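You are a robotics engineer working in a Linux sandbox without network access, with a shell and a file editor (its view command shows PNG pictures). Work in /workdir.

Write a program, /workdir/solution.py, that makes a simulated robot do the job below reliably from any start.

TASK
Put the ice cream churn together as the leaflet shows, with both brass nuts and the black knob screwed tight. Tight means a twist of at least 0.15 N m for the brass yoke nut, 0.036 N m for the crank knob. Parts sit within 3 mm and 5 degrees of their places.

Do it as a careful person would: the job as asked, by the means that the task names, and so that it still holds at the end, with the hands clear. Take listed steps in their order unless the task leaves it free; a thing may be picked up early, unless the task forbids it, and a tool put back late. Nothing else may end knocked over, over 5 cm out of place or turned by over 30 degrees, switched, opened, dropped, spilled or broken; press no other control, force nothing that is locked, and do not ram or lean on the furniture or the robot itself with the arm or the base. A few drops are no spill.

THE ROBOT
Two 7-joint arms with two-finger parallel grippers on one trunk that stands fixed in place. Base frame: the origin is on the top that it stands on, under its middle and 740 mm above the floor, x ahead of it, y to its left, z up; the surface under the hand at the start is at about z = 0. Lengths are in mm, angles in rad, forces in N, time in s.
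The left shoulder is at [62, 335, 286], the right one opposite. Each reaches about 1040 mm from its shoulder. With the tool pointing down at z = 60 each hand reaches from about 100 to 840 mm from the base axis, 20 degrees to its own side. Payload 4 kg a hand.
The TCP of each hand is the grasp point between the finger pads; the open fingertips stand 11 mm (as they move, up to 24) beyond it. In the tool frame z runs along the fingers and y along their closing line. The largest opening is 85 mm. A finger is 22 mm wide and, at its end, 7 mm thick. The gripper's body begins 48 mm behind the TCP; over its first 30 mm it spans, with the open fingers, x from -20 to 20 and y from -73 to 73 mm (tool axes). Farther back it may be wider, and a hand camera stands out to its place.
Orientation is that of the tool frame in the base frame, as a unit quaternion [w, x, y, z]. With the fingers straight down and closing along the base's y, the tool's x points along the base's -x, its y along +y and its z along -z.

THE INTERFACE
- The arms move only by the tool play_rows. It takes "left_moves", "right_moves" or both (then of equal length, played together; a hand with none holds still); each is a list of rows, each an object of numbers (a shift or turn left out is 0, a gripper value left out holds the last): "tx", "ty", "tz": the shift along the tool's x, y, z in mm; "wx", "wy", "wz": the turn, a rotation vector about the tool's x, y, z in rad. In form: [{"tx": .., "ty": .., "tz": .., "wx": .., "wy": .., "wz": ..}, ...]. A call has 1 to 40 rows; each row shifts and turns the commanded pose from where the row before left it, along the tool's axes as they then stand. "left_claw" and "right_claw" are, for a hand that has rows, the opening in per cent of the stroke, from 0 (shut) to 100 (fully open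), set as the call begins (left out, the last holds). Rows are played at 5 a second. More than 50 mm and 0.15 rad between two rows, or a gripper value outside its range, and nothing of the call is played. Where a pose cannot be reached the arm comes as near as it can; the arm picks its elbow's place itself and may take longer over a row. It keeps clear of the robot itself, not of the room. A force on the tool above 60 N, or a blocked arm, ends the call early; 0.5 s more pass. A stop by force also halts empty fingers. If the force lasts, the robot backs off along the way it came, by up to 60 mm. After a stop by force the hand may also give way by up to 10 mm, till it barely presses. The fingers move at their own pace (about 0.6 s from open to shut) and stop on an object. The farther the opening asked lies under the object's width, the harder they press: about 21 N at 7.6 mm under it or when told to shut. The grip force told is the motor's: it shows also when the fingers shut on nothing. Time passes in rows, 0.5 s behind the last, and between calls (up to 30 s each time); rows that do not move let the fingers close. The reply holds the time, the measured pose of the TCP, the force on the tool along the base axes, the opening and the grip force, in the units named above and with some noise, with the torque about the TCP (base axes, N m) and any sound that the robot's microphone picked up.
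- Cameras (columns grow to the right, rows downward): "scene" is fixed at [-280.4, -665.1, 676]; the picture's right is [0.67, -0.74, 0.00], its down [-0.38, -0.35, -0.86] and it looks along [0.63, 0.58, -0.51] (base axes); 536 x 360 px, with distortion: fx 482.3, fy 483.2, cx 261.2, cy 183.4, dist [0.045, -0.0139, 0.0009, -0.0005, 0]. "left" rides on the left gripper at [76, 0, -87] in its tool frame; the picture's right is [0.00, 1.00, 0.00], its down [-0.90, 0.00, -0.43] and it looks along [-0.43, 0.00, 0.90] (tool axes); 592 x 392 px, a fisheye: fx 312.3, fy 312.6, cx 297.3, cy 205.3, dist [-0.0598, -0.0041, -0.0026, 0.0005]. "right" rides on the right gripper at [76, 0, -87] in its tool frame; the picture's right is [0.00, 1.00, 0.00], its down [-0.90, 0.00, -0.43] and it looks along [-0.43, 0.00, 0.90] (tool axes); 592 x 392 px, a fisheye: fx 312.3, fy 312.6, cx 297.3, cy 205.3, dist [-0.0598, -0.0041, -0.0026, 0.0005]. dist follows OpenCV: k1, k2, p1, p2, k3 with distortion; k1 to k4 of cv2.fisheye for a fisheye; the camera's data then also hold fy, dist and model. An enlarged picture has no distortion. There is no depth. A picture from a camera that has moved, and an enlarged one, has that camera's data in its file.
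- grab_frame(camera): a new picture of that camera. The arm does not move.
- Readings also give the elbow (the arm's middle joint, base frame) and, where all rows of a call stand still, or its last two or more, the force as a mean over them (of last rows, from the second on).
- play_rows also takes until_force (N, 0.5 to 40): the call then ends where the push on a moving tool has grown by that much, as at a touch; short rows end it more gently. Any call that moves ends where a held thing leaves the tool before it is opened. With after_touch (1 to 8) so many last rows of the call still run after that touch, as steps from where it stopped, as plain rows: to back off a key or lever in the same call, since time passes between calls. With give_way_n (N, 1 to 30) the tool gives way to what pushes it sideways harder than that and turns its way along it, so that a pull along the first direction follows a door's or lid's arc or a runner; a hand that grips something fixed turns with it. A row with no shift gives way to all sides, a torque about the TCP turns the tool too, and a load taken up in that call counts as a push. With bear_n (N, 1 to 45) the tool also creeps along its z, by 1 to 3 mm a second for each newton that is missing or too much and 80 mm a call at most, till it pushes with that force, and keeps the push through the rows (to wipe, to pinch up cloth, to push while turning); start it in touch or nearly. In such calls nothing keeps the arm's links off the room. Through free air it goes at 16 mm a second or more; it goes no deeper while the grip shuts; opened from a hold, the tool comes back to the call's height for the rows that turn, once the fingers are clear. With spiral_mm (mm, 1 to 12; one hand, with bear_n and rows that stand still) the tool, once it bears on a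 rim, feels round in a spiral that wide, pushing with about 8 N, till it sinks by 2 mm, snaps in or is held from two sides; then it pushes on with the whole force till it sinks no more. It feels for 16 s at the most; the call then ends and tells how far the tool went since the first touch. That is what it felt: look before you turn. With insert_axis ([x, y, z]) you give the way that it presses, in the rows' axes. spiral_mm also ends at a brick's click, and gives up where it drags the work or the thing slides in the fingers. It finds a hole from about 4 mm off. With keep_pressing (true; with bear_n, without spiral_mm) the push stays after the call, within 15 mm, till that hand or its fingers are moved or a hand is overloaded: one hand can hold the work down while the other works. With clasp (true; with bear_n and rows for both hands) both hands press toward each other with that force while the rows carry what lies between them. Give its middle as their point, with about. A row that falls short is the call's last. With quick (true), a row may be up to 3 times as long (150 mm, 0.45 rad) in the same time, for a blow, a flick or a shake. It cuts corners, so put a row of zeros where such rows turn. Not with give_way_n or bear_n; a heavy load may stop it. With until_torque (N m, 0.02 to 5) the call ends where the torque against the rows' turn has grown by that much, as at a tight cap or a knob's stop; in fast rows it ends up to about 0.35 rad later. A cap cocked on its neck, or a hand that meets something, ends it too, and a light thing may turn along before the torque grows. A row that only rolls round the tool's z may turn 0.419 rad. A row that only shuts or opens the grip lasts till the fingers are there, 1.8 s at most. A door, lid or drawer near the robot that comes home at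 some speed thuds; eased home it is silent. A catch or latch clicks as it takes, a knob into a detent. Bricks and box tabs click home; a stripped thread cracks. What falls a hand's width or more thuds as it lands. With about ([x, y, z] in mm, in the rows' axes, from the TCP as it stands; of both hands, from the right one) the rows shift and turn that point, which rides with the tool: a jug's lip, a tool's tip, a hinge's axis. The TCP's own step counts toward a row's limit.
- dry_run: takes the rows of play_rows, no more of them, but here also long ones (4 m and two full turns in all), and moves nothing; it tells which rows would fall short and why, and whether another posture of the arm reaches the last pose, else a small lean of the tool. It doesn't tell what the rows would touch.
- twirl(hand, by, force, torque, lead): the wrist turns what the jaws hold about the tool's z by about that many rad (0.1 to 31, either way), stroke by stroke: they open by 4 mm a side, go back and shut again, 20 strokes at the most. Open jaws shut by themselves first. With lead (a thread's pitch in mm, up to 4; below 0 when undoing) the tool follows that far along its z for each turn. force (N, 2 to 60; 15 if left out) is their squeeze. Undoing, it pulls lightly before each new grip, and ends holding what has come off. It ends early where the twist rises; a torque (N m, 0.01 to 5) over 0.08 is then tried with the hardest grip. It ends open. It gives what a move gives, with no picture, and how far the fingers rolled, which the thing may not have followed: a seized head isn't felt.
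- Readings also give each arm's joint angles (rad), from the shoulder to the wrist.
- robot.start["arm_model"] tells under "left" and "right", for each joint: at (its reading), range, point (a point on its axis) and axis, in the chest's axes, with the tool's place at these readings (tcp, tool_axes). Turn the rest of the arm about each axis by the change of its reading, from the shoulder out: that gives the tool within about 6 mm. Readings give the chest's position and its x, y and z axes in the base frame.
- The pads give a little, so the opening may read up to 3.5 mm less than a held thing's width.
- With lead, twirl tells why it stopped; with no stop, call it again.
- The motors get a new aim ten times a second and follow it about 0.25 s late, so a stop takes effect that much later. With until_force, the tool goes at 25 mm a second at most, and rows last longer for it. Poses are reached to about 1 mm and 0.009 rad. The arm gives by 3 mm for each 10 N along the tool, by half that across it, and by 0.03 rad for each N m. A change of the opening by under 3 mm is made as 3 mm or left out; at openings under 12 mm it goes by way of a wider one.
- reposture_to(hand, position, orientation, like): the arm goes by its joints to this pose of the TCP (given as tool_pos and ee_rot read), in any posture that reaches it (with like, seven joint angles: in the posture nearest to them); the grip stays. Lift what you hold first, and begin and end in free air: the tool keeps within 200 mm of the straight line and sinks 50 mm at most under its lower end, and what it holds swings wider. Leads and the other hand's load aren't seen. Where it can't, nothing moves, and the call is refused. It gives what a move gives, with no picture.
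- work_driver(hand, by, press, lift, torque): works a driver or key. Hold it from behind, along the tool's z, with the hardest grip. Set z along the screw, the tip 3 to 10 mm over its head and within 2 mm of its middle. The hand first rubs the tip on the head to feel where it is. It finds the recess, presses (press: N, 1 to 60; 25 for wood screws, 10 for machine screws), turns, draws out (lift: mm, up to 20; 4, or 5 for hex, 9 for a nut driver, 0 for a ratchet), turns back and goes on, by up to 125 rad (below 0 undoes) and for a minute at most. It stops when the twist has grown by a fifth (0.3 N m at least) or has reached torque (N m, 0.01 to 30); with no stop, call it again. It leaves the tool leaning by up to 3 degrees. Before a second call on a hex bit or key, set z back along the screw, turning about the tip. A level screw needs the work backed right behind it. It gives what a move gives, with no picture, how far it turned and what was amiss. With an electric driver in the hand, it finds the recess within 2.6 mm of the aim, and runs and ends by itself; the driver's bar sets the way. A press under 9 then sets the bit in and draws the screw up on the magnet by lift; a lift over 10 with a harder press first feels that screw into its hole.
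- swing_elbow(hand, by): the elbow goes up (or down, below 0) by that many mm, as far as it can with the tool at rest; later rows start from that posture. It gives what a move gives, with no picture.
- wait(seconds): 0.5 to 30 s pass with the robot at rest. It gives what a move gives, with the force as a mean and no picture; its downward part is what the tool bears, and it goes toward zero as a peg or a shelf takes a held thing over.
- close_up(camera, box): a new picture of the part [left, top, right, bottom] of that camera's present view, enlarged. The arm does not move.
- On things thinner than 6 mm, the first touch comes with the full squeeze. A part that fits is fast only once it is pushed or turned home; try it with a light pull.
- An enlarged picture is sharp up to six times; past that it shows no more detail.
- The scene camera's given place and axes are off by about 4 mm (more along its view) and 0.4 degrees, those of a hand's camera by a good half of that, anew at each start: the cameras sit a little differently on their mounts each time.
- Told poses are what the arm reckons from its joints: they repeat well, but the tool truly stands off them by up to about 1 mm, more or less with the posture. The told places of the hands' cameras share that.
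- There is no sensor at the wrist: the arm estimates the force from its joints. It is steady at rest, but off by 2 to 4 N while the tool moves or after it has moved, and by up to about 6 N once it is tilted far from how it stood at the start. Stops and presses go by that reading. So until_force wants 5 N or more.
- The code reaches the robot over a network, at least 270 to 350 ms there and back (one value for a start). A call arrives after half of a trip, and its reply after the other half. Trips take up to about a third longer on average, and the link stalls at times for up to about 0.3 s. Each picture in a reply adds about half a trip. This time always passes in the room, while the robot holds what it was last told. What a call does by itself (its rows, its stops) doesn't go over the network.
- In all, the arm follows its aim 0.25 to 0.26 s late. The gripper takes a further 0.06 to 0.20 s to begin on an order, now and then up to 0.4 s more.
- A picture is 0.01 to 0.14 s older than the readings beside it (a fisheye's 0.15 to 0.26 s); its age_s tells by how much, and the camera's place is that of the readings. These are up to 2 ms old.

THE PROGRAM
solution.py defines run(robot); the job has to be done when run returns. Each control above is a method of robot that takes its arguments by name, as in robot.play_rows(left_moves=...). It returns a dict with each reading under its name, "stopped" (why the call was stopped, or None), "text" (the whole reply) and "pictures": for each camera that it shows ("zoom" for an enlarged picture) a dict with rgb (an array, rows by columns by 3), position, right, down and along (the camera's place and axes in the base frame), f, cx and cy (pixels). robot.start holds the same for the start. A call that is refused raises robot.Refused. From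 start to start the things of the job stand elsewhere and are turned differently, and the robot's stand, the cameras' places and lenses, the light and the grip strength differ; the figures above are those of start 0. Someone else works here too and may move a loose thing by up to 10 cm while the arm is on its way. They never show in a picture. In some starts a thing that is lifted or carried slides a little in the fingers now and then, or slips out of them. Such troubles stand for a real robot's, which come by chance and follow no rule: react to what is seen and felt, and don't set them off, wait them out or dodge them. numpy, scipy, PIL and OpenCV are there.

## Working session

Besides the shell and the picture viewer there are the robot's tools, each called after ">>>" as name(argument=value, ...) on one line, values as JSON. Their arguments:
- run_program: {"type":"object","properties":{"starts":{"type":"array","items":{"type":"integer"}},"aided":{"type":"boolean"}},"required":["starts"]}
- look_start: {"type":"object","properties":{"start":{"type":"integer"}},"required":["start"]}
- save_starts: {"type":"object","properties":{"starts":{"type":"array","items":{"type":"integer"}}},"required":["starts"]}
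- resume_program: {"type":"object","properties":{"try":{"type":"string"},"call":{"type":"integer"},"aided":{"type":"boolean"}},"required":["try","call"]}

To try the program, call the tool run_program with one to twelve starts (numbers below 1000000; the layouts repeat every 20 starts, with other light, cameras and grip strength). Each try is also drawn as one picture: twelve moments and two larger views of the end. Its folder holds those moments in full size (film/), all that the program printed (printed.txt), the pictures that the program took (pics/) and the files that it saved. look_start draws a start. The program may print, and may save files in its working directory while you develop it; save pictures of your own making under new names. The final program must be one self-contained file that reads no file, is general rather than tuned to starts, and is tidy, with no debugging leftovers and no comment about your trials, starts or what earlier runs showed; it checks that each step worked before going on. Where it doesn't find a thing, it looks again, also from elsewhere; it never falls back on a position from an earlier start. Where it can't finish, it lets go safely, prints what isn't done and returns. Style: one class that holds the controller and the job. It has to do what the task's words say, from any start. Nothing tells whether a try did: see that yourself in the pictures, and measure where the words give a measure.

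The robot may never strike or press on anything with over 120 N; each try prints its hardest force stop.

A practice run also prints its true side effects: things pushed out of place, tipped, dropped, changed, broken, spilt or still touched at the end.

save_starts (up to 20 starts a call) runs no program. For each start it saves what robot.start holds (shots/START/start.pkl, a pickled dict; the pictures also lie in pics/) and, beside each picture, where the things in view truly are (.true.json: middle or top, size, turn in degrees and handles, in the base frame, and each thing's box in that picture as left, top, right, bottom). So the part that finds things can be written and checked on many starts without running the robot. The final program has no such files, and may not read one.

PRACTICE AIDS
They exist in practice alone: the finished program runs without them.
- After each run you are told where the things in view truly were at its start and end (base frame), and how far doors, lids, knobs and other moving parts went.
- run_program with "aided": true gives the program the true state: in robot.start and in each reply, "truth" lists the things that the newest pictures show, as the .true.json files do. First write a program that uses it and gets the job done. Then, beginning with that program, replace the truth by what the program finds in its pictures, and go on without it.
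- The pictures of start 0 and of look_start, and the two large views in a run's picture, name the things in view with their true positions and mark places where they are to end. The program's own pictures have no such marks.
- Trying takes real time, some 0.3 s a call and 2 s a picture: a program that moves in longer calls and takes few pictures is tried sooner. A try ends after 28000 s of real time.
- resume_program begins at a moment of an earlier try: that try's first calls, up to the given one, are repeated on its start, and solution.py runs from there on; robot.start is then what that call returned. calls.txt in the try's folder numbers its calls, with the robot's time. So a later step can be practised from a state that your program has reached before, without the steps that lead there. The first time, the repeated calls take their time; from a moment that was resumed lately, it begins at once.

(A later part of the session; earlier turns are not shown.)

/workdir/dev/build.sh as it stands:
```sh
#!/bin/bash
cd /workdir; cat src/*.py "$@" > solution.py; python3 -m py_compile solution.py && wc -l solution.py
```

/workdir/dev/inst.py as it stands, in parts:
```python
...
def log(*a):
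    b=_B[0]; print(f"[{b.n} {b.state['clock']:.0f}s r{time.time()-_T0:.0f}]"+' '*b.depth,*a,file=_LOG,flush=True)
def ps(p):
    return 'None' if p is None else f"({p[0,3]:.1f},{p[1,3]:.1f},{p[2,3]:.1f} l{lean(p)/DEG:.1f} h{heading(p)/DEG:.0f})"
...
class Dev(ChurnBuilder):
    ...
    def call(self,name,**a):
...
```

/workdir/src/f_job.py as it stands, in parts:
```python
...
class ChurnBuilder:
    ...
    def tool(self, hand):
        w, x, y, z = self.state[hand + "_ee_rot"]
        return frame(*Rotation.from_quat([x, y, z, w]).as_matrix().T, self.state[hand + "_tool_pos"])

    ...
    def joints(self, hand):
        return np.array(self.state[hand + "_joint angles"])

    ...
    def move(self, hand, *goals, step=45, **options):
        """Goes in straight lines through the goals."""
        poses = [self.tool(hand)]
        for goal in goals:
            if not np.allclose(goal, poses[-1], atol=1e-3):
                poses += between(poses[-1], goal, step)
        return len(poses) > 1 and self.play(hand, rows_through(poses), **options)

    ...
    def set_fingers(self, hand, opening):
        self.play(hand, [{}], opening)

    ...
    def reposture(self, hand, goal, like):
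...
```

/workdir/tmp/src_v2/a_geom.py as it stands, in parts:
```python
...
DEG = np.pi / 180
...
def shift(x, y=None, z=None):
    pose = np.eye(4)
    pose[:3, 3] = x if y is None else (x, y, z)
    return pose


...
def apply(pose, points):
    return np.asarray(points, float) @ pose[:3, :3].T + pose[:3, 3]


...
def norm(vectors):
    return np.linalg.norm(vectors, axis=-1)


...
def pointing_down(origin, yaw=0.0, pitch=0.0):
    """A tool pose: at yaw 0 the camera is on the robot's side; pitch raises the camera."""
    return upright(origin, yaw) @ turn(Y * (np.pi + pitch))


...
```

```bash
cd /workdir; dev/build.sh; cp solution.py tmp/clean_v2.py; awk '/STEP 6/,0' runs/035_start18/log.txt | grep "measure\|STEP\|follow\|!!" | cut -c1-170; echo; awk '/STEP 6/,/STEP 9/' runs/035_start9/log.txt | grep "measure\|STEP\|follow\|!!\|TRUTH moved ice cream pail\|spin_down\| reach \|twirl f" | cut -c1-170
```

```text
1820 solution.py
[469 773s r547] STEP 6 tighten ('first nut',)
[487 802s r561]  measure -> first nut (382.6,-101.5,9.0 l0.0 h0) 0.49 err[ 0.6 -0.5 -0.5] ttilt0 tyaw-97.0
[534 876s r603]  measure -> first nut (247.7,-24.1,138.6 l0.0 h-16) 0.64 err[-0.3 -1.1  2.1] ttilt0 tyaw-113.0
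[619 1101s r754]   measure -> first nut (248.0,-24.3,132.2 l0.0 h-16) 0.58 err[ 0.  -0.3  2.7] ttilt0 tyaw-121.0
[660 1189s r810]   measure -> first nut (247.9,-24.3,131.5 l0.0 h-18) 0.49 err[-0.1 -0.3  2. ] ttilt0 tyaw-123.0
[701 1278s r867]   measure -> first nut (247.7,-24.2,131.9 l0.0 h-19) 0.54 err[-0.3 -0.2  2.4] ttilt0 tyaw-125.0
[730 1346s r907]  measure -> first nut (247.5,-24.6,132.0 l0.0 h-19) 0.55 err[ 0.5 -0.6  2.5] ttilt0 tyaw-141.0
[748 1375s r922]  measure -> first nut (247.7,-24.4,131.9 l0.0 h-18) 0.53 err[ 0.7 -0.4  2.4] ttilt0 tyaw-141.0
[785 1459s r969]   measure -> first nut (247.3,-24.3,132.4 l0.0 h-17) 0.61 err[ 0.3 -0.3  2.9] ttilt0 tyaw-142.0
[822 1538s r1014]   measure -> first nut (247.2,-24.3,131.9 l0.0 h-17) 0.53 err[ 0.2 -0.3  2.4] ttilt0 tyaw-142.0
[859 1618s r1061]   measure -> first nut (247.3,-24.3,131.8 l0.0 h-15) 0.56 err[ 0.3 -0.3  2.3] ttilt0 tyaw-142.0
[888 1685s r1100]  measure -> first nut (246.8,-24.6,132.2 l0.0 h-17) 0.62 err[-0.2 -0.6  2.7] ttilt0 tyaw-144.0
[910 1726s r1121]  measure -> first nut (247.6,-23.7,129.9 l0.0 h-17) 0.62 err[0.6 0.3 0.4] ttilt0 tyaw-144.0
[939 1790s r1158]  measure -> first nut (247.5,-23.7,129.9 l0.0 h-19) 0.65 err[0.5 0.3 0.4] ttilt0 tyaw-144.0
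[939 1790s r1158] STEP 7 tighten ('second nut',)
[959 1816s r1172]  measure -> second nut (344.6,267.6,9.0 l0.0 h0) 0.53 err[-0.4  1.6 -0.5] ttilt0 tyaw5.0
[1006 1890s r1215]  measure -> second nut (292.7,146.8,136.6 l0.0 h-15) 0.55 err[0.7 0.8 0.1] ttilt0 tyaw-10.0
[1084 2128s r1379]   measure -> second nut (292.6,146.2,130.2 l0.0 h-14) 0.59 err[-0.4  0.2  0.7] ttilt0 tyaw-19.0
[1117 2202s r1423]  measure -> second nut (292.3,146.0,133.3 l0.0 h-11) 0.65 err[-0.7 -0.   3.8] ttilt0 tyaw-40.0
[1139 2243s r1447]  measure -> second nut (292.8,146.1,129.8 l0.0 h-12) 0.56 err[-0.2  0.1  0.3] ttilt0 tyaw-40.0
[1172 2315s r1489]  follow_pail True (270.7,60.9,0.0 l0.0 h75) -> (269.9,61.1,0.0 l0.0 h74) 0.69 err[-0.1  0.1  0. ] ttilt0 tyaw75.0 3 t1.4
[1172 2315s r1489]  measure -> second nut (292.6,146.1,133.5 l0.0 h-13) 0.66 err[-0.4  0.1  4. ] ttilt0 tyaw-44.0
[1194 2356s r1510]  measure -> second nut (293.0,146.4,130.1 l0.0 h-14) 0.56 err[0.  0.4 0.6] ttilt0 tyaw-44.0
[1227 2426s r1548]  measure -> second nut (292.8,146.2,133.5 l0.0 h-13) 0.66 err[-0.2  0.2  4. ] ttilt0 tyaw-44.0
[1249 2467s r1567]  measure -> second nut (292.9,146.5,130.2 l0.0 h-15) 0.57 err[-0.1  0.5  0.7] ttilt0 tyaw-44.0
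[1282 2539s r1604]  measure -> second nut (293.1,146.4,133.0 l0.0 h-14) 0.67 err[0.1 0.4 3.5] ttilt0 tyaw-45.0
[1304 2580s r1624]  measure -> second nut (293.1,146.8,130.4 l0.0 h-15) 0.58 err[0.1 0.8 0.9] ttilt0 tyaw-45.0
[1337 2651s r1657]  measure -> second nut (293.3,146.5,133.1 l0.0 h-15) 0.65 err[ 0.3 -0.5  3.6] ttilt0 tyaw-45.0
[1337 2651s r1657] STEP 8 clear_hands ()

[492 797s r562] STEP 6 tighten ('first nut',)
[510 827s r577]  measure -> first nut (262.0,-173.7,9.0 l0.0 h2) 0.66 err[-0.   0.3 -0.5] ttilt0 tyaw-41.0
[518 854s r587]  reach left (262.0,-173.7,69.3 l180.0 h31) pitch 0 direct True open 43 w 27.2 [ 1.   0.8 -0.4  1.5  0.3  0.9 -2. ]
[528 872s r598]  reach left (359.0,25.9,189.3 l180.0 h-26) [ 0.3  0.5 -0.7  1.7  0.4  1.  -0.7]
[561 916s r628]  measure -> first nut (359.5,26.2,137.3 l0.0 h-55) 0.62 err[0.5 0.2 0.8] ttilt0 tyaw-98.0
[561 916s r628]  spin_down first nut
[569 937s r637]   reach right (359.5,26.2,183.7 l180.0 h-120) [ 0.3  0.7 -0.9  1.6  0.6  1.1  2.8]
[630 1114s r765]   measure -> first nut (359.3,26.6,130.3 l0.0 h-53) 0.68 err[-0.7 -0.4  0.8] ttilt0 tyaw-108.0
[634 1132s r770]  reach right (359.3,26.6,158.3 l180.0 h-9) [ 0.4  0.6 -0.7  1.7  0.5  1.  -1.4]
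[635 1144s r778]  twirl fingers rolled: 0.035 | strokes: 2 | stopped: the twist at the wrist rose to the torque asked for
[637 1157s r786]  twirl fingers rolled: 0.035 | strokes: 2 | stopped: the twist at the wrist rose to the torque asked for
[659 1182s r801]  measure -> first nut (359.2,26.3,130.2 l0.0 h-53) 0.64 err[-0.8  0.3  0.7] ttilt0 tyaw-125.0
[659 1182s r801] STEP 7 tighten ('second nut',)
[681 1224s r821]  measure -> second nut (268.0,263.2,9.0 l0.0 h1) 0.61 err[ 0.   0.2 -0.5] ttilt0 tyaw95.0
[685 1237s r826]  reach left (280.1,257.3,69.5 l165.0 h-26) pitch -15 direct True open 43 w 27.2 [-0.   0.5 -0.5  2.3  0.4  0.7 -0.3]
[695 1254s r835]  reach left (202.2,96.7,190.7 l165.0 h-22) [ 0.2  0.4 -0.8  2.   0.1  1.1 -0.7]
[728 1298s r866]  measure -> second nut (199.1,98.5,137.7 l0.0 h5) 0.63 err[0.1 0.5 1.2] ttilt0 tyaw100.0
[728 1298s r866]  spin_down second nut
[736 1320s r874]   reach right (199.1,98.5,184.1 l180.0 h-120) [ 0.6  0.7 -1.   1.7  0.6  1.2  2.4]
[801 1516s r1022]   measure -> second nut (199.1,99.1,131.3 l0.0 h5) 0.63 err[0.1 0.1 1.8] ttilt0 tyaw89.0
[801 1516s r1022]  spin_down second nut
[809 1538s r1031]   reach right (199.1,99.1,177.6 l180.0 h-90) [ 0.6  0.7 -1.1  1.7  0.7  1.2  2.8]
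[846 1629s r1095]   measure -> second nut (199.1,98.9,131.2 l0.0 h5) 0.63 err[ 0.1 -0.1  1.7] ttilt0 tyaw86.0
[854 1655s r1103]  reach right (199.1,98.9,159.2 l180.0 h-9) [-1.2 -0.8 -2.   1.7 -0.8  1.2 -0.7]
[855 1684s r1116]  TRUTH moved ice cream pail [279.0, 62.0, 72.0] -> [278.0, 71.0, 72.0] tilt 0
[855 1684s r1116]  twirl fingers rolled: 0.0 | strokes: 0 | stopped: the grip shut on nothing
[857 1689s r1119]  twirl fingers rolled: 0.0 | strokes: 0 | stopped: the jaws are shut, and hold nothing
[859 1693s r1122]  twirl fingers rolled: 0.0 | strokes: 0 | stopped: the jaws are shut, and hold nothing
[861 1696s r1124]  twirl fingers rolled: 0.0 | strokes: 0 | stopped: the jaws are shut, and hold nothing
[863 1699s r1127]  twirl fingers rolled: 0.0 | strokes: 0 | stopped: the jaws are shut, and hold nothing
[865 1703s r1130]  twirl fingers rolled: 0.0 | strokes: 0 | stopped: the jaws are shut, and hold nothing
[867 1706s r1132]  twirl fingers rolled: 0.0 | strokes: 0 | stopped: the jaws are shut, and hold nothing
[869 1709s r1134]  TRUTH moved ice cream pail [278.0, 72.0, 72.0] -> [272.0, 77.0, 72.0] tilt 0
[870 1710s r1135]  spin_down second nut
[879 1732s r1144]   reach right (199.1,98.9,177.5 l180.0 h-90) [ 0.5  0.9 -1.4  1.7  0.9  1.4  2.6]
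[904 1775s r1166]   follow_pail False (279.7,62.6,0.0 l0.0 h156) -> (279.7,62.6,0.0 l0.0 h156) 0.19 err[  7.7 -14.4  -0. ] ttilt0 tyaw134.0 3 t1.5
[970 1862s r1207]    follow_pail False (279.7,62.6,0.0 l0.0 h156) -> (279.7,62.6,0.0 l0.0 h156) 0.23 err[  7.7 -14.4  -0. ] ttilt0 tyaw134.0 3 t1.4
[988 1898s r1235]   measure -> second nut (210.3,140.5,131.3 l0.0 h-17) 0.60 err[0.3 0.5 1.8] ttilt0 tyaw67.0
[988 1898s r1235]  spin_down second nut
[996 1920s r1245]   reach right (210.3,140.5,177.7 l180.0 h-120) [ 0.8  0.7 -0.9  1.5  0.6  1.2  2.5]
[1033 2009s r1310]   measure -> second nut (210.4,140.7,131.2 l0.0 h-17) 0.63 err[0.4 0.7 1.7] ttilt0 tyaw65.0
[1033 2009s r1310]  spin_down second nut
[1041 2030s r1319]   reach right (210.4,140.7,177.6 l180.0 h-120) [ 0.7  0.8 -1.1  1.5  0.7  1.3  2.3]
[1078 2120s r1385]   measure -> second nut (210.5,140.7,131.3 l0.0 h-17) 0.65 err[0.5 0.7 1.8] ttilt0 tyaw64.0
[1085 2139s r1392]  reach right (210.5,140.7,159.3 l180.0 h-31) [-1.3 -0.8 -2.   1.5 -0.8  1.3 -1.1]
[1086 2174s r1412]  TRUTH moved ice cream pail [272.0, 77.0, 72.0] -> [274.0, 85.0, 72.0] tilt 0
[1086 2174s r1412]  twirl fingers rolled: 0.0 | strokes: 0 | stopped: the grip shut on nothing
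[1088 2179s r1416]  twirl fingers rolled: 0.0 | strokes: 0 | stopped: the jaws are shut, and hold nothing
[1090 2182s r1420]  twirl fingers rolled: 0.0 | strokes: 0 | stopped: the jaws are shut, and hold nothing
[1092 2186s r1422]  twirl fingers rolled: 0.0 | strokes: 0 | stopped: the jaws are shut, and hold nothing
[1094 2189s r1425]  twirl fingers rolled: 0.0 | strokes: 0 | stopped: the jaws are shut, and hold nothing
[1096 2193s r1428]  twirl fingers rolled: 0.0 | strokes: 0 | stopped: the jaws are shut, and hold nothing
[1098 2196s r1430]  twirl fingers rolled: 0.0 | strokes: 0 | stopped: the jaws are shut, and hold nothing
[1101 2200s r1433]  spin_down second nut
[1107 2214s r1442]   reach right (210.5,140.7,177.6 l180.0 h-120) [-1.8 -0.6 -3.   1.5 -0.1  1.1  3.1]
[1109 2223s r1450]   stopped play_rows stopped in row 11 (right hand): the arm was blocked (hand on something outside); the commanded pose is now the measured one {'bear_
[1136 2273s r1480]   follow_pail True (272.0,77.5,0.0 l0.0 h134) -> (270.4,88.5,0.0 l0.0 h119) 0.76 err[0.4 0.5 0. ] ttilt0 tyaw119.0 3 t1.5
[1136 2273s r1480]   measure -> second nut (227.6,165.8,130.9 l0.0 h-32) 0.63 err[0.6 0.8 1.4] ttilt0 tyaw48.0
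[1143 2293s r1488]  reach right (227.6,165.8,158.9 l180.0 h-46) [ 0.8  0.8 -0.9  1.4  0.6  1.2 -2.5]
[1144 2306s r1499]  twirl fingers rolled: 0.035 | strokes: 2 | stopped: the twist at the wrist rose to the torque asked for
[1146 2318s r1508]  twirl fingers rolled: 0.035 | strokes: 2 | stopped: the twist at the wrist rose to the torque asked for
[1171 2354s r1528]  measure -> second nut (227.5,166.1,131.0 l0.0 h-32) 0.64 err[0.5 0.1 1.5] ttilt0 tyaw35.0
[1171 2354s r1528] STEP 8 tighten ('first nut',)
[1189 2384s r1544]  measure -> first nut (312.2,11.7,131.3 l0.0 h-91) 0.66 err[0.2 0.7 1.8] ttilt0 tyaw-162.0
[1189 2384s r1544]  spin_down first nut
[1193 2395s r1548]   reach left (312.2,11.7,177.7 l180.0 h30) [ 0.4  0.5 -0.6  1.8  0.3  1.  -1.7]
[1230 2471s r1601]   measure -> first nut (312.3,11.8,131.2 l0.0 h-91) 0.66 err[0.3 0.8 1.7] ttilt0 tyaw-162.0
[1230 2471s r1601]  spin_down first nut
[1234 2483s r1606]   reach left (312.3,11.8,177.6 l180.0 h30) [ 1.7  0.7  1.3  1.9 -0.7  1.2 -0.7]
[1271 2557s r1653]   measure -> first nut (312.2,11.8,131.0 l0.0 h-90) 0.65 err[0.2 0.8 1.5] ttilt0 tyaw-162.0
[1275 2568s r1656]  reach left (312.2,11.8,159.0 l180.0 h-46) [ 1.6  0.6  1.   1.9 -0.6  1.   0.5]
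[1276 2580s r1664]  twirl fingers rolled: 0.192 | strokes: 2 | stopped: the twist at the wrist rose to the torque asked for
[1278 2593s r1672]  twirl fingers rolled: 0.017 | strokes: 2 | stopped: the twist at the wrist rose to the torque asked for
[1300 2624s r1687]  measure -> first nut (312.2,11.9,131.0 l0.0 h-88) 0.63 err[0.2 0.9 1.5] ttilt0 tyaw-167.0
[1300 2624s r1687] STEP 9 mount ('crank',)
```

```bash
cd /workdir; for r in runs/028_* runs/030_* runs/034* runs/035_*; do awk -v r=$(basename $r) '/ reach /{l=$0; split($0,a," "); t=a[2]+0; f=1} /twirl fingers/{ if(f){ split($0,b," "); sub(/.* reach /,"",l); s=$0; sub(/.*rolled:/,"",s); print r, l, "dt", b[2]-t, substr(s,1,40)}; f=0}' $r/log.txt; done | grep "15[0-9]\.[0-9] l180" | sed 's/ l180.0//; s/| strokes//' | cut -c1-150; ls runs/035_start18/pics | sed -n '200,206p'; cat runs/035_start18/pics/$(ls runs/035_start18/pics | grep json | sed -n 100p); ls runs/035_start18/ck*
```

```text
028_start11 right (242.9,45.7,158.9 h-163) [ 0.3  1.  -1.5  1.8  1.   1.4  1.4] dt 5  0.506 : 1
028_start11 left (418.7,51.6,158.6 h-163) [ 0.3  0.6 -0.6  1.7 -2.8 -1.  -1.3] dt 13  0.192 : 2 | stopped: the twist
028_start11 left (243.0,45.9,158.5 h-163) [ 0.5  0.4 -0.7  2.1 -2.8 -0.8 -1.6] dt 11  0.035 : 2 | stopped: the twist
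028_start17 left (392.0,123.8,158.7 h-172) [ 0.2  0.4 -0.5  1.9 -2.8 -0.9 -1. ] dt 13  0.175 : 2 | stopped: the twist
028_start17 right (217.9,146.2,158.5 h8) [ 0.9  0.7 -0.6  1.5  0.4  1.1 -1.5] dt 6  0.506 : 1
028_start17 left (392.3,123.2,159.3 h-172) [ 0.7  0.4  0.1  1.9 -0.1  0.9  2.5] dt 13  0.297 : 2 | stopped: the twist
028_start3 left (236.0,114.0,157.9 h-153) [ 0.1  0.3 -1.   2.2 -2.8 -0.8 -1.7] dt 12  0.192 : 2 | stopped: the twist
028_start3 left (406.9,152.1,157.9 h-153) [ 0.1  0.4 -0.5  1.9 -2.9 -0.9 -1.2] dt 13  0.175 : 2 | stopped: the twist
028_start3 left (234.5,116.6,159.3 h-153) [-0.1  0.5 -1.4  2.2 -2.5 -0.9 -2.1] dt 11  0.0 : 2 | stopped: the twist a
028_start6 left (265.4,60.5,158.6 h17) [-1.7 -0.4 -2.3  2.1  2.8 -0.9  2.4] dt 12  0.175 : 2 | stopped: the twist
028_start6 right (441.5,69.4,158.3 h-162) [ 0.3  1.1 -1.4  1.3  1.1  1.5  1.9] dt 13  0.506 : 2
028_start6 right (266.2,60.9,159.0 h-162) [ 0.4  0.9 -1.3  1.7  0.9  1.3  1.6] dt 12  0.279 : 2 | stopped: the twist
028_start8 right (149.8,-32.4,158.7 h-81) [ 0.4  1.1 -1.8  2.1  1.   1.5  2.3] dt 14  0.297 : 2 | stopped: the twist
028_start8 right (169.1,141.9,158.6 h-82) [ 0.7  1.2 -1.6  1.6  1.2  1.6  2.6] dt 13  0.175 : 2 | stopped: the twist
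028_start8 left (149.8,-32.5,158.3 h-81) [ 0.6  0.6 -1.1  1.9  0.7  1.  -0.6] dt 12  0.035 : 2 | stopped: the twist
030_start1 left (128.6,-21.8,158.6 h34) [ 2.3  0.8  1.5  2.  -0.8  1.2 -1. ] dt 20  0.035 : 3 | stopped: the twist
030_start1 right (295.6,32.0,158.8 h-148) [ 0.2  1.  -1.5  1.8  1.1  1.4  1.8] dt 13  0.035 : 2 | stopped: the twist
030_start1 right (127.7,-21.1,158.6 h-148) [ 0.4  0.8 -1.5  2.1  0.9  1.2  1.3] dt 13  0.279 : 2 | stopped: the twist
030_start10 right (225.7,13.7,158.9 h-80) [ 0.3  1.2 -1.8  1.9  1.2  1.7  2.6] dt 7  0.506 : 1
030_start10 right (243.0,187.9,158.9 h100) [ 0.8  0.9 -1.   1.3  0.8  1.3 -0. ] dt 13  0.192 : 2 | stopped: the twist
030_start10 right (243.0,187.9,158.9 h100) [ 1.   0.7 -0.5  1.3  0.3  1.1  0.3] dt 11  0.035 : 2 | stopped: the twist
030_start10 left (224.5,14.2,158.2 h-81) [ 0.2  0.8 -1.4  2.   0.8  1.1 -0.6] dt 12  0.175 : 2 | stopped: the twist
030_start11 left (247.3,59.8,158.5 h-168) [ 0.6  0.3 -0.4  2.1  0.2  0.8  1.8] dt 6  0.506 : 1
030_start11 left (422.7,51.3,158.5 h12) [ 1.4  0.9  1.4  1.7 -0.9  1.4 -0. ] dt 12  0.035 : 2 | stopped: the twist
030_start11 left (247.5,60.2,158.3 h-168) [ 1.6  0.3  0.8  2.1 -0.3  0.8  2.3] dt 11  0.017 : 2 | stopped: the twist
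030_start17 left (392.0,124.0,158.6 h8) [ 1.4  0.8  1.5  2.  -0.9  1.2  0.2] dt 13  0.175 : 2 | stopped: the twist
030_start17 right (224.0,170.2,159.4 h-3) [ 0.8  0.8 -0.9  1.4  0.7  1.2 -1.8] dt 6  0.506 : 1
030_start17 right (224.0,170.2,159.4 h-3) [ 1.1  0.7 -0.2  1.4  0.1  1.1 -1.4] dt 6  0.506 : 1
030_start17 left (390.7,117.1,158.9 h-2) [ 1.1  0.4  0.7  1.9 -0.3  0.9 -0.2] dt 13  0.279 : 2 | stopped: the twist
030_start9 right (359.1,26.2,158.8 h171) [ 0.2  1.  -1.4  1.6  1.   1.4  1.3] dt 12  0.035 : 2 | stopped: the twist
034_start12 right (275.5,47.1,158.0 h-5) [ 0.6  0.6 -0.6  1.8  0.4  1.  -1.5] dt 14  0.279 : 2 | stopped: the twist
034_start12 right (109.9,105.7,157.7 h-4) [ 1.   0.6 -0.7  1.8  0.4  1.  -1.9] dt 13  0.279 : 2 | stopped: the twist
034_start12 right (274.7,47.0,157.9 h-5) [ 0.6  0.5 -0.6  1.8  0.4  1.  -1.5] dt 12  0.017 : 2 | stopped: the twist
035_start14 right (185.2,250.6,159.1 h98) [ 1.   1.  -1.   1.1  0.8  1.4 -0.1] dt 12  0.192 : 2 | stopped: the twist
035_start14 right (162.3,76.7,158.4 h-82) [ 0.6  1.2 -1.7  1.8  1.2  1.6  2.5] dt 12  0.035 : 2 | stopped: the twist
035_start14 right (185.3,251.1,158.7 h98) [ 1.   1.  -1.   1.1  0.8  1.4 -0.1] dt 14  0.297 : 2 | stopped: the twist
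035_start15 left (276.3,-63.3,158.5 h-143) [ 1.5  0.5  0.6  1.7 -0.4  1.   1.8] dt 12  0.035 : 2 | stopped: the twist
035_start15 left (439.4,3.1,158.8 h-143) [ 1.   0.6  0.5  1.6 -0.3  1.1  2.1] dt 13  0.279 : 2 | stopped: the twist
035_start15 left (276.0,-62.8,159.0 h-143) [ 1.4  0.5  0.5  1.7 -0.3  1.   1.7] dt 12  0.035 : 2 | stopped: the twist
035_start16 left (264.6,-25.2,158.7 h-80) [ 1.6  0.5  0.8  1.9 -0.4  0.9  0.8] dt 12  0.192 : 2 | stopped: the twist
035_start16 right (280.4,149.7,158.6 h100) [ 0.6  0.9 -0.9  1.4  0.7  1.2  0.1] dt 13  0.192 : 2 | stopped: the twist
035_start16 right (264.3,-25.9,158.8 h-80) [ 0.1  1.1 -1.8  2.   1.1  1.6  2.7] dt 13  0.262 : 2 | stopped: the twist
035_start18 left (247.7,-24.2,159.9 h-90) [ 1.6  0.5  0.7  1.9 -0.4  0.9  0.9] dt 14  0.262 : 2 | stopped: the twist
035_start18 left (247.3,-24.3,159.8 h-90) [ 1.6  0.5  0.7  1.9 -0.4  0.9  0.9] dt 12  0.035 : 2 | stopped: the twist
035_start18 left (247.6,-23.7,157.9 h-90) [ 0.3  0.9 -1.4  1.9  0.9  1.2 -0.4] dt 12  0.035 : 2 | stopped: the twist
035_start18 right (292.6,146.2,158.2 h90) [ 0.6  0.9 -0.9  1.4  0.7  1.2 -0.1] dt 12  0.192 : 2 | stopped: the twist
035_start18 right (292.8,146.1,157.8 h90) [ 0.6  0.9 -0.9  1.4  0.7  1.2 -0.1] dt 11  0.0 : 2 | stopped: the twist a
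035_start18 right (293.0,146.4,158.1 h90) [ 0.7  0.8 -0.9  1.4  0.6  1.2 -0. ] dt 11  0.0 : 2 | stopped: the twist a
035_start18 right (292.9,146.5,158.2 h90) [ 0.6  0.8 -0.9  1.4  0.7  1.2 -0. ] dt 11  0.017 : 2 | stopped: the twist
035_start18 right (293.1,146.8,158.4 h90) [ 0.7  0.8 -0.8  1.4  0.6  1.2 -0. ] dt 12  0.017 : 2 | stopped: the twist
035_start19 right (294.0,-20.2,159.1 h-80) [ 0.2  1.3 -1.8  1.9  1.2  1.7  2.8] dt 12  0.035 : 2 | stopped: the twist
035_start19 right (306.5,154.9,158.3 h100) [ 0.6  0.9 -0.9  1.3  0.7  1.3  0.2] dt 12  0.192 : 2 | stopped: the twist
035_start19 right (294.2,-20.4,158.7 h-80) [ 0.1  1.1 -1.7  1.9  1.1  1.5  2.9] dt 11  0.035 : 2 | stopped: the twist
035_start9 right (359.3,26.6,158.3 h-9) [ 0.4  0.6 -0.7  1.7  0.5  1.  -1.4] dt 12  0.035 : 2 | stopped: the twist
035_start9 right (199.1,98.9,159.2 h-9) [-1.2 -0.8 -2.   1.7 -0.8  1.2 -0.7] dt 29  0.0 : 0 | stopped: the grip sh
035_start9 right (210.5,140.7,159.3 h-31) [-1.3 -0.8 -2.   1.5 -0.8  1.3 -1.1] dt 35  0.0 : 0 | stopped: the grip sh
035_start9 right (227.6,165.8,158.9 h-46) [ 0.8  0.8 -0.9  1.4  0.6  1.2 -2.5] dt 13  0.035 : 2 | stopped: the twist
035_start9 left (312.2,11.8,159.0 h-46) [ 1.6  0.6  1.   1.9 -0.6  1.   0.5] dt 12  0.192 : 2 | stopped: the twist
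1407_zoom.png
1408_zoom.json
1408_zoom.png
147_zoom.json
147_zoom.png
148_zoom.json
148_zoom.png
{"position": [292.6, 71.3, 345.7], "right": [-1.0, 0.0046, 0.0021], "down": [0.0052, 0.9047, 0.426], "along": [0.0001, 0.426, -0.9047], "f": 1778.6, "cx": 279.5, "cy": 482.2, "age_s": 0.235}runs/035_start18/ck_0113step_166.80_1863.8.pkl
runs/035_start18/ck_0144insert_247.50_1062.2.pkl
runs/035_start18/ck_0163locate_280.60_618.1.pkl
runs/035_start18/ck_0182step_308.50_721.9.pkl
runs/035_start18/ck_0225locate_379.70_819.4.pkl
runs/035_start18/ck_0267locate_457.50_870.0.pkl
runs/035_start18/ck_0297insert_502.70_816.6.pkl
runs/035_start18/ck_0316locate_535.10_660.6.pkl
runs/035_start18/ck_0335step_562.70_722.3.pkl
runs/035_start18/ck_0362insert_610.50_916.5.pkl
runs/035_start18/ck_0381locate_639.90_652.0.pkl
runs/035_start18/ck_0400step_667.90_721.7.pkl
runs/035_start18/ck_0431insert_724.10_1415.8.pkl
runs/035_start18/ck_0450locate_753.90_1776.7.pkl
runs/035_start18/ck_0469step_772.70_1861.4.pkl
runs/035_start18/ck_0496insert_820.40_1566.3.pkl
runs/035_start18/ck_0515locate_847.60_1672.7.pkl
runs/035_start18/ck_0600locate_1076.10_546.6.pkl
runs/035_start18/ck_0641locate_1164.60_544.0.pkl
runs/035_start18/ck_0682locate_1253.00_545.3.pkl
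runs/035_start18/ck_0711locate_1318.40_548.7.pkl
runs/035_start18/ck_0730locate_1346.00_611.9.pkl
runs/035_start18/ck_0766locate_1435.10_545.9.pkl
runs/035_start18/ck_0803locate_1514.20_545.6.pkl
runs/035_start18/ck_0840locate_1593.60_546.1.pkl
runs/035_start18/ck_0869locate_1657.20_547.5.pkl
runs/035_start18/ck_0920locate_1766.10_546.4.pkl
runs/035_start18/ck_0939step_1789.50_610.6.pkl
runs/035_start18/ck_0968insert_1834.80_776.8.pkl
runs/035_start18/ck_0987locate_1862.40_765.4.pkl
runs/035_start18/ck_1061locate_2087.20_1880.1.pkl
runs/035_start18/ck_1098locate_2182.10_1881.9.pkl
runs/035_start18/ck_1117locate_2201.70_1945.5.pkl
runs/035_start18/ck_1153locate_2295.30_1882.0.pkl
runs/035_start18/ck_1208locate_2406.70_1881.6.pkl
runs/035_start18/ck_1227locate_2426.10_1946.3.pkl
runs/035_start18/ck_1263locate_2519.50_1883.2.pkl
runs/035_start18/ck_1318locate_2631.40_1883.2.pkl
runs/035_start18/ck_1337step_2650.90_1948.1.pkl
```

```bash
cd /workdir; cat > tmp/x2.py <<'EOF'

def run(robot):
    b=Dev(robot)
    b.move('left',shift(0,300,0)@b.tool('left'))
    def test(h,place,hd,like):
        goal=pointing_down(place,(hd-180)*DEG)
        ok=b.reposture(h,goal,np.array(like,float)); b.set_fingers(h,38); T=b.tool(h); t=b.state['clock']; j=b.joints(h)
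        r=b.call('twirl',hand=h,by=.5,torque=.25,lead=1)
        log('X',h,ok,np.round(j,1),ps(T),'->',np.round(b.joints(h),1),ps(b.tool(h)),'dt %.0f'%(b.state['clock']-t),r['text'].split('\n')[0][:100])
    P=(199,99,259)
    test('right',P,-9,[-1.2,-.8,-2,1.7,-.8,1.2,-.7])
    test('right',P,-9,[1.9,.8,1.1,1.7,-.8,1.2,-.7])
    test('right',P,-9,[.8,.7,-.7,1.7,.5,1.1,-1.7])
    test('right',P,171,[.8,.7,-.7,1.7,.5,1.1,1.4])
    test('right',P,171,[1.9,.8,1.1,1.7,-.8,1.2,2.4])
    test('right',P,171,[-1.2,-.8,-2,1.7,-.8,1.2,2.4])
    test('right',P,-60,[.8,.7,-.7,1.7,.5,1.1,-2.6])
    test('right',P,-40,[.8,.7,-.7,1.7,.5,1.1,-2.3])
    test('right',P,-25,[.8,.7,-.7,1.7,.5,1.1,-2.0])
    test('right',P,40,[-1.2,-.8,-2,1.7,-.8,1.2,.2])
    test('right',P,90,[-1.2,-.8,-2,1.7,-.8,1.2,1.])
EOF
dev/build.sh dev/inst.py tmp/x2.py
```

```text
2018 solution.py
```

>>> run_program(starts=[9], aided=true)

```text
start 9: the program ran to its end; ended at 112 s after 34 calls; force stops 0; side effects: none; picture: runs/036_start9/film.png
truly, at the start (base frame, mm): ice cream pail middle [279.0, 62.0, 72.0], turned 156.0 degrees; cream can middle [370.0, 380.0, 63.0], turned -92.0 degrees; ice cream dasher middle [153.0, 233.0, 92.0], turned -157.0 degrees; can cover middle [192.0, 328.0, 21.0], turned -150.0 degrees; churn yoke middle [246.0, -287.0, 23.0], turned 173.0 degrees; ice cream crank middle [351.0, -80.0, 30.0], turned -172.0 degrees; brass yoke nut middle [268.0, 263.0, 18.0], turned 95.0 degrees; brass yoke nut middle [262.0, -174.0, 18.0], turned -41.0 degrees; crank knob middle [164.0, -211.0, 24.0], turned -69.0 degrees; churn leaflet middle [515.0, 60.0, 133.0], turned -90.0 degrees; right churn board middle [253.0, -180.0, 5.0], turned -88.0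 degrees; left churn board middle [262.0, 291.0, 5.0], turned -93.0 degrees
truly, at the end (base frame, mm): ice cream pail middle [279.0, 62.0, 72.0], turned 156.0 degrees; cream can middle [370.0, 380.0, 63.0], turned -92.0 degrees; ice cream dasher middle [153.0, 233.0, 92.0], turned -157.0 degrees; can cover middle [192.0, 328.0, 21.0], turned -150.0 degrees; churn yoke middle [246.0, -287.0, 23.0], turned 173.0 degrees; ice cream crank middle [351.0, -80.0, 30.0], turned -172.0 degrees; brass yoke nut middle [268.0, 263.0, 18.0], turned 95.0 degrees; brass yoke nut middle [262.0, -174.0, 18.0], turned -41.0 degrees; crank knob middle [164.0, -211.0, 24.0], turned -69.0 degrees; left churn board middle [262.0, 291.0, 5.0], turned -93.0 degrees; small yellow t-shirt middle [383.0, 530.0, 38.0], its own corners (two of the hem, then the upper outer ends) [[383.0, 518.0, 27.0], [397.0, 536.0, 5.0], [324.0, 552.0, 5.0], [465.0, 570.0, 7.0]], the middle of its top edge [390.0, 591.0, 5.0], 18% lying open; churn leaflet middle [515.0, 60.0, 133.0], turned -90.0 degrees; ironing basket middle [380.0, 537.0, 23.0], turned 0.0 degrees; right churn board middle [253.0, -180.0, 5.0], turned -88.0 degrees
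```

```bash
cd /workdir; grep " X \|twirl" runs/036_start9/log.txt | sed -e 's/ r[0-9]*\]/]/; s/ \+/ /g' | cut -c1-220
```

```text
[4 18s] stopped twirl the jaws are shut, and hold nothing {'hand': 'right', 'by': 0.5, 'torque': 0.25, 'lead': 1}
[4 18s] twirl fingers rolled: 0.0 | strokes: 0 | stopped: the jaws are shut, and hold nothing
[4 18s] X right True [-1.2 -0.6 -1.9 1.5 -0.6 1.4 -0.8] (198.9,99.2,259.1 l179.8 h-9) -> [-1.2 -0.6 -1.9 1.5 -0.6 1.4 -0.8] (198.9,99.2,259.0 l179.8 h-9) dt 3 clock: 18.5
[7 23s] stopped twirl the jaws are shut, and hold nothing {'hand': 'right', 'by': 0.5, 'torque': 0.25, 'lead': 1}
[7 23s] twirl fingers rolled: 0.0 | strokes: 0 | stopped: the jaws are shut, and hold nothing
[7 23s] X right False [-1.2 -0.6 -1.9 1.5 -0.6 1.4 -0.8] (198.9,99.2,259.0 l179.8 h-9) -> [-1.2 -0.6 -1.9 1.5 -0.6 1.4 -0.8] (198.9,99.2,259.0 l179.8 h-9) dt 3 clock: 22.9
[10 33s] stopped twirl the jaws are shut, and hold nothing {'hand': 'right', 'by': 0.5, 'torque': 0.25, 'lead': 1}
[10 33s] twirl fingers rolled: 0.0 | strokes: 0 | stopped: the jaws are shut, and hold nothing
[10 33s] X right True [ 0.7 0.5 -0.8 1.5 0.4 1.3 -1.8] (198.9,98.9,259.1 l179.7 h-9) -> [ 0.7 0.5 -0.8 1.5 0.4 1.3 -1.8] (198.9,98.9,259.0 l179.7 h-9) dt 3 clock: 33.4
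[13 48s] stopped twirl the jaws are shut, and hold nothing {'hand': 'right', 'by': 0.5, 'torque': 0.25, 'lead': 1}
[13 48s] twirl fingers rolled: 0.0 | strokes: 0 | stopped: the jaws are shut, and hold nothing
[13 48s] X right True [ 0.7 0.5 -0.8 1.5 0.4 1.3 1.4] (199.4,98.7,259.0 l179.9 h171) -> [ 0.7 0.5 -0.8 1.5 0.4 1.3 1.4] (199.4,98.7,259.0 l179.9 h171) dt 3 clock: 47.6
[16 58s] stopped twirl the jaws are shut, and hold nothing {'hand': 'right', 'by': 0.5, 'torque': 0.25, 'lead': 1}
[16 58s] twirl fingers rolled: 0.0 | strokes: 0 | stopped: the jaws are shut, and hold nothing
[16 58s] X right True [ 2. 0.6 1.2 1.6 -0.5 1.4 2.2] (198.9,98.6,258.8 l179.8 h171) -> [ 2. 0.6 1.2 1.6 -0.5 1.4 2.2] (198.9,98.6,258.8 l179.8 h171) dt 3 clock: 57.6
[19 62s] stopped twirl the jaws are shut, and hold nothing {'hand': 'right', 'by': 0.5, 'torque': 0.25, 'lead': 1}
[19 62s] twirl fingers rolled: 0.0 | strokes: 0 | stopped: the jaws are shut, and hold nothing
[19 62s] X right False [ 2. 0.6 1.2 1.6 -0.5 1.4 2.2] (199.0,98.6,258.8 l179.8 h171) -> [ 2. 0.6 1.2 1.6 -0.5 1.4 2.2] (199.0,98.6,258.7 l179.8 h171) dt 3 clock: 62.1
[22 81s] stopped twirl the jaws are shut, and hold nothing {'hand': 'right', 'by': 0.5, 'torque': 0.25, 'lead': 1}
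[22 81s] twirl fingers rolled: 0.0 | strokes: 0 | stopped: the jaws are shut, and hold nothing
[22 81s] X right True [ 0.8 0.5 -0.7 1.5 0.3 1.3 -2.6] (199.1,99.4,258.8 l179.7 h-60) -> [ 0.8 0.5 -0.7 1.5 0.3 1.3 -2.6] (199.1,99.4,258.8 l179.7 h-60) dt 3 clock: 81.0
[25 87s] stopped twirl the jaws are shut, and hold nothing {'hand': 'right', 'by': 0.5, 'torque': 0.25, 'lead': 1}
[25 87s] twirl fingers rolled: 0.0 | strokes: 0 | stopped: the jaws are shut, and hold nothing
[25 87s] X right True [ 0.8 0.5 -0.8 1.5 0.4 1.3 -2.3] (199.1,98.8,259.1 l179.8 h-40) -> [ 0.8 0.5 -0.8 1.5 0.4 1.3 -2.3] (199.1,98.8,259.1 l179.8 h-40) dt 3 clock: 87.0
[28 93s] stopped twirl the jaws are shut, and hold nothing {'hand': 'right', 'by': 0.5, 'torque': 0.25, 'lead': 1}
[28 93s] twirl fingers rolled: 0.0 | strokes: 0 | stopped: the jaws are shut, and hold nothing
[28 93s] X right True [ 0.7 0.5 -0.8 1.5 0.4 1.3 -2. ] (199.1,98.9,258.9 l179.8 h-25) -> [ 0.7 0.5 -0.8 1.5 0.4 1.3 -2. ] (199.1,98.9,258.9 l179.8 h-25) dt 3 clock: 92.8
[31 104s] stopped twirl the jaws are shut, and hold nothing {'hand': 'right', 'by': 0.5, 'torque': 0.25, 'lead': 1}
[31 104s] twirl fingers rolled: 0.0 | strokes: 0 | stopped: the jaws are shut, and hold nothing
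[31 104s] X right True [-1.2 -0.7 -1.8 1.5 -0.6 1.4 0.1] (199.2,99.4,258.9 l179.9 h40) -> [-1.2 -0.7 -1.8 1.5 -0.6 1.4 0.1] (199.2,99.4,258.9 l179.9 h40) dt 3 clock: 104.0
[34 112s] stopped twirl the jaws are shut, and hold nothing {'hand': 'right', 'by': 0.5, 'torque': 0.25, 'lead': 1}
[34 112s] twirl fingers rolled: 0.0 | strokes: 0 | stopped: the jaws are shut, and hold nothing
[34 112s] X right True [-1.2 -0.7 -1.9 1.5 -0.6 1.4 0.9] (198.8,99.1,259.0 l179.8 h90) -> [-1.2 -0.7 -1.9 1.5 -0.6 1.4 0.9] (198.8,99.1,258.9 l179.8 h90) dt 3 clock: 112.0
```

```bash
cd /workdir; ls runs/034_start12/ck_06*; cat > tmp/x2.py <<'EOF'

def TR(b,name='brass yoke nut'):
    t=b.state.get('truth'); t=t['things'] if isinstance(t,dict) else t or []
    n=[x for x in t if x['name']==name and x['centre'][2]>50]
    return (np.array(n[0]['centre']),n[0]['yaw']) if n else (None,None)
def run(robot):
    b=Dev(robot); b.move('right',shift(0,0,80)@b.tool('right'))
    c=apply(b.things['first nut'].pose,(0,0,0)); hy=160
    def test(h,hd,like):
        nonlocal c,hy
        goal=pointing_down((*c[:2],258),(hy+15+hd-180)*DEG)
        ok=b.reposture(h,goal,np.array(like,float))
        if not ok: log('X refused',like); return
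        b.set_fingers(h,38); b.call('grab_frame',camera=h); c0,y0=TR(b)
        if c0 is not None and norm(c0[:2]-c[:2])>2: c=c0; hy=TR(b,'ice cream pail')[1]+180
        goal=pointing_down((*c[:2],157.5),(hy+15+hd-180)*DEG); b.move(h,shift(0,0,60)@goal); b.move(h,goal,until_force=12)
        T=b.tool(h); t=b.state['clock']; j=b.joints(h)
        r=b.call('twirl',hand=h,by=.5,torque=.25,lead=1)
        log('X',h,np.round(j,1),ps(T),'->',np.round(b.joints(h),1),ps(b.tool(h)),'dt %.0f'%(b.state['clock']-t),TR(b))
        b.set_fingers(h,38); b.move(h,shift(0,0,100)@b.tool(h))
    test('right',180,[.6,.6,-.6,1.8,.4,1,-1.5])
    test('right',180,[1.8,.7,1.1,1.8,-.8,1.2,-.5])
    test('right',180,[.6,.6,-.6,1.8,.4,1,-1.5])
    test('right',180,[-1.2,-.8,-2,1.7,-.8,1.2,-.7])
    test('right',0,[-1.2,-.8,-2,1.7,-.8,1.2,2.4])
    test('right',180,[-1.6,-.6,-2.5,1.7,-.4,1.,-1.])
EOF
dev/build.sh dev/inst.py tmp/x2.py
```

```text
runs/034_start12/ck_0607locate_1192.40_1760.7.pkl
runs/034_start12/ck_0636locate_1264.40_1765.0.pkl
runs/034_start12/ck_0655step_1286.50_1830.6.pkl
runs/034_start12/ck_0691insert_1355.90_1740.8.pkl
2023 solution.py
```

>>> resume_program(try="034_start12", call=607, aided=true)

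```text
start 12: the program ran to its end; ended at 1276 s after 28 calls; force stops 0; side effects: none; picture: runs/037_start12/film.png
truly, at the start (base frame, mm): ice cream pail middle [193.0, 87.0, 72.0], turned -9.0 degrees; cream can middle [324.0, 314.0, 63.0], turned -136.0 degrees; ice cream dasher middle [358.0, 103.0, 19.0], turned 0.0 degrees; can cover middle [219.0, 346.0, 21.0], turned -87.0 degrees; churn yoke middle [260.0, -255.0, 27.0], turned -2.0 degrees; ice cream crank middle [348.0, -163.0, 30.0], turned 150.0 degrees; brass yoke nut middle [201.0, 254.0, 18.0], turned -177.0 degrees; brass yoke nut middle [205.0, -95.0, 18.0], turned 167.0 degrees; crank knob middle [232.0, -195.0, 24.0], turned -48.0 degrees; churn leaflet middle [515.0, 60.0, 133.0], turned -90.0 degrees; right churn board middle [261.0, -195.0, 5.0], turned -92.0 degrees; left churn board middle [266.0, 303.0, 5.0], turned -87.0 degrees; small yellow t-shirt middle [383.0, 530.0, 38.0], its own corners (two of the hem, then the upper outer ends) [[383.0, 518.0, 27.0], [397.0, 536.0, 5.0], [324.0, 552.0, 5.0], [465.0, 570.0, 7.0]], the middle of its top edge [390.0, 591.0, 5.0], 18% lying open; ironing basket middle [380.0, 537.0, 23.0], turned 0.0 degrees
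truly, at the end (base frame, mm): ice cream pail middle [193.0, 76.0, 72.0], turned -19.0 degrees; cream can middle [193.0, 76.0, 68.0], turned -159.0 degrees; ice cream dasher middle [193.0, 75.0, 101.0], turned -41.0 degrees; can cover middle [193.0, 76.0, 128.0], turned -107.0 degrees; churn yoke middle [193.0, 75.0, 142.0], turned -20.0 degrees; ice cream crank middle [348.0, -163.0, 30.0], turned 150.0 degrees; brass yoke nut middle [201.0, 254.0, 18.0], turned -177.0 degrees; brass yoke nut middle [276.0, 47.0, 138.0], turned 150.0 degrees; crank knob middle [232.0, -195.0, 24.0], turned -48.0 degrees; churn leaflet middle [515.0, 60.0, 133.0], turned -90.0 degrees; right churn board middle [261.0, -195.0, 5.0], turned -92.0 degrees; left churn board middle [266.0, 303.0, 5.0], turned -87.0 degrees; small yellow t-shirt middle [383.0, 530.0, 38.0], its own corners (two of the hem, then the upper outer ends) [[383.0, 518.0, 27.0], [397.0, 536.0, 5.0], [324.0, 552.0, 5.0], [465.0, 570.0, 7.0]], the middle of its top edge [390.0, 591.0, 5.0], 18% lying open; ironing basket middle [380.0, 537.0, 23.0], turned 0.0 degrees
```

```bash
cd /workdir; grep " X \|twirl" runs/037_start12/log.txt | grep -v "stopped twirl" | sed -e 's/ r[0-9]*\]/]/; s/ \+/ /g' | cut -c1-240; cat runs/037_start12/printed.txt | tail
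```

```text
[614 1218s] twirl fingers rolled: 0.506 | strokes: 1
[614 1218s] X right [ 0.7 0.5 -0.4 1.8 0.3 0.9 -1.4] (275.3,45.5,156.6 l179.9 h-5) -> [ 0.9 0.5 -0.2 1.8 0.1 0.9 -1.7] (275.9,46.3,156.9 l179.8 h-33) dt 6 (array([276., 47., 138.]), 157.0)
[622 1244s] twirl fingers rolled: 0.035 | strokes: 2 | stopped: the twist at the wrist rose to the torque asked for
[622 1244s] X right [ 1.7 0.7 1.1 1.8 -0.7 1.1 -0.5] (276.1,46.6,157.4 l179.7 h-4) -> [ 1.7 0.7 1.1 1.8 -0.7 1.1 -0.6] (275.8,46.9,157.9 l180.0 h-12) dt 12 (array([276., 47., 138.]), 153.0)
[630 1270s] twirl fingers rolled: 0.017 | strokes: 2 | stopped: the twist at the wrist rose to the torque asked for
[630 1270s] X right [ 0.7 0.5 -0.4 1.8 0.3 0.9 -1.4] (276.3,45.3,157.1 l179.9 h-5) -> [ 0.8 0.5 -0.4 1.8 0.2 0.9 -1.5] (276.4,46.4,158.2 l179.7 h-14) dt 12 (array([276., 47., 138.]), 150.0)
[633 1274s] X refused [-1.2, -0.8, -2, 1.7, -0.8, 1.2, -0.7]
[634 1274s] X refused [-1.2, -0.8, -2, 1.7, -0.8, 1.2, 2.4]
[635 1274s] X refused [-1.6, -0.6, -2.5, 1.7, -0.4, 1.0, -1.0]
```

```bash
cd /workdir; python3 - <<'EOF'
s=open('tmp/x2.py').read()
i=s.index("    test('right',180,[.6")
s=s[:i]+'''    def mirror():
        for place,yaw in (((300,-200,450),180),((250,-100,420),180),((350,-350,430),180),((300,-200,450),90),((200,100,400),180)):
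            if b.reposture('right',pointing_down(place,yaw*DEG),np.array([-1.6,-.4,-2.5,1.5,0,1.5,-.7])) and b.joints('right')[1]<0: break
        log('X mirror',np.round(b.joints('right'),1))
    mirror()
    test('right',180,[-1.2,-.8,-2,1.7,-.8,1.2,-.7])
    test('right',0,[-1.2,-.8,-2,1.7,-.8,1.2,2.4])
    test('right',180,[-1.6,-.6,-2.5,1.7,-.4,1.,-1.])
'''
open('tmp/x2.py','w').write(s)
EOF
dev/build.sh dev/inst.py tmp/x2.py
```

```text
2025 solution.py
```

>>> resume_program(try="034_start12", call=607, aided=true)

```text
start 12: the program ran to its end; ended at 1298 s after 29 calls; force stops 0; side effects: none; picture: runs/038_start12/film.png
truly, at the start (base frame, mm): ice cream pail middle [193.0, 87.0, 72.0], turned -9.0 degrees; cream can middle [324.0, 314.0, 63.0], turned -136.0 degrees; ice cream dasher middle [358.0, 103.0, 19.0], turned 0.0 degrees; can cover middle [219.0, 346.0, 21.0], turned -87.0 degrees; churn yoke middle [260.0, -255.0, 27.0], turned -2.0 degrees; ice cream crank middle [348.0, -163.0, 30.0], turned 150.0 degrees; brass yoke nut middle [201.0, 254.0, 18.0], turned -177.0 degrees; brass yoke nut middle [205.0, -95.0, 18.0], turned 167.0 degrees; crank knob middle [232.0, -195.0, 24.0], turned -48.0 degrees; churn leaflet middle [515.0, 60.0, 133.0], turned -90.0 degrees; right churn board middle [261.0, -195.0, 5.0], turned -92.0 degrees; left churn board middle [266.0, 303.0, 5.0], turned -87.0 degrees; small yellow t-shirt middle [383.0, 530.0, 38.0], its own corners (two of the hem, then the upper outer ends) [[383.0, 518.0, 27.0], [397.0, 536.0, 5.0], [324.0, 552.0, 5.0], [465.0, 570.0, 7.0]], the middle of its top edge [390.0, 591.0, 5.0], 18% lying open; ironing basket middle [380.0, 537.0, 23.0],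 turned 0.0 degrees
truly, at the end (base frame, mm): ice cream pail middle [193.0, 76.0, 72.0], turned -20.0 degrees; cream can middle [193.0, 76.0, 68.0], turned -159.0 degrees; ice cream dasher middle [194.0, 75.0, 101.0], turned -41.0 degrees; can cover middle [193.0, 76.0, 128.0], turned -107.0 degrees; churn yoke middle [193.0, 75.0, 142.0], turned -20.0 degrees; ice cream crank middle [348.0, -163.0, 30.0], turned 150.0 degrees; brass yoke nut middle [201.0, 254.0, 18.0], turned -177.0 degrees; brass yoke nut middle [276.0, 47.0, 138.0], turned 150.0 degrees; crank knob middle [232.0, -195.0, 24.0], turned -48.0 degrees; churn leaflet middle [515.0, 60.0, 133.0], turned -90.0 degrees; right churn board middle [261.0, -195.0, 5.0], turned -92.0 degrees; left churn board middle [266.0, 303.0, 5.0], turned -87.0 degrees; small yellow t-shirt middle [383.0, 530.0, 38.0], its own corners (two of the hem, then the upper outer ends) [[383.0, 518.0, 27.0], [397.0, 536.0, 5.0], [324.0, 552.0, 5.0], [465.0, 570.0, 7.0]], the middle of its top edge [390.0, 591.0, 5.0], 18% lying open; ironing basket middle [380.0, 537.0, 23.0], turned 0.0 degrees
```

```bash
cd /workdir; grep " X \|twirl" runs/038_start12/log.txt | grep -v "stopped twirl" | sed -e 's/ r[0-9]*\]/]/; s/ \+/ /g' | cut -c1-240; cat runs/038_start12/printed.txt | tail
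```

```text
[612 1214s] X mirror [-0.9 -0.2 -1.1 1.5 -0.2 1.8 -1.8]
[618 1231s] twirl fingers rolled: 0.506 | strokes: 1
[618 1231s] X right [-1.4 -0.8 -1.9 1.8 -0.8 1.2 -0.4] (276.3,45.7,157.3 l179.6 h-5) -> [-1.4 -0.9 -1.8 1.8 -0.9 1.3 -0.8] (276.4,46.5,157.5 l179.9 h-34) dt 6 (array([276., 47., 138.]), 157.0)
[626 1263s] twirl fingers rolled: 0.035 | strokes: 2 | stopped: the twist at the wrist rose to the torque asked for
[626 1263s] X right [-1.4 -0.7 -2. 1.8 -0.7 1.1 2.7] (276.6,45.8,157.5 l179.7 h175) -> [-1.4 -0.7 -2. 1.8 -0.7 1.2 2.6] (276.7,46.7,157.7 l179.7 h168) dt 12 (array([276., 47., 138.]), 153.0)
[634 1295s] twirl fingers rolled: 0.035 | strokes: 2 | stopped: the twist at the wrist rose to the torque asked for
[634 1295s] X right [-1.6 -0.6 -2.4 1.8 -0.4 1. -0.7] (276.5,46.2,157.4 l179.7 h-5) -> [-1.6 -0.6 -2.3 1.8 -0.5 1. -0.8] (276.7,46.2,157.6 l179.7 h-16) dt 12 (array([276., 47., 138.]), 150.0)
```

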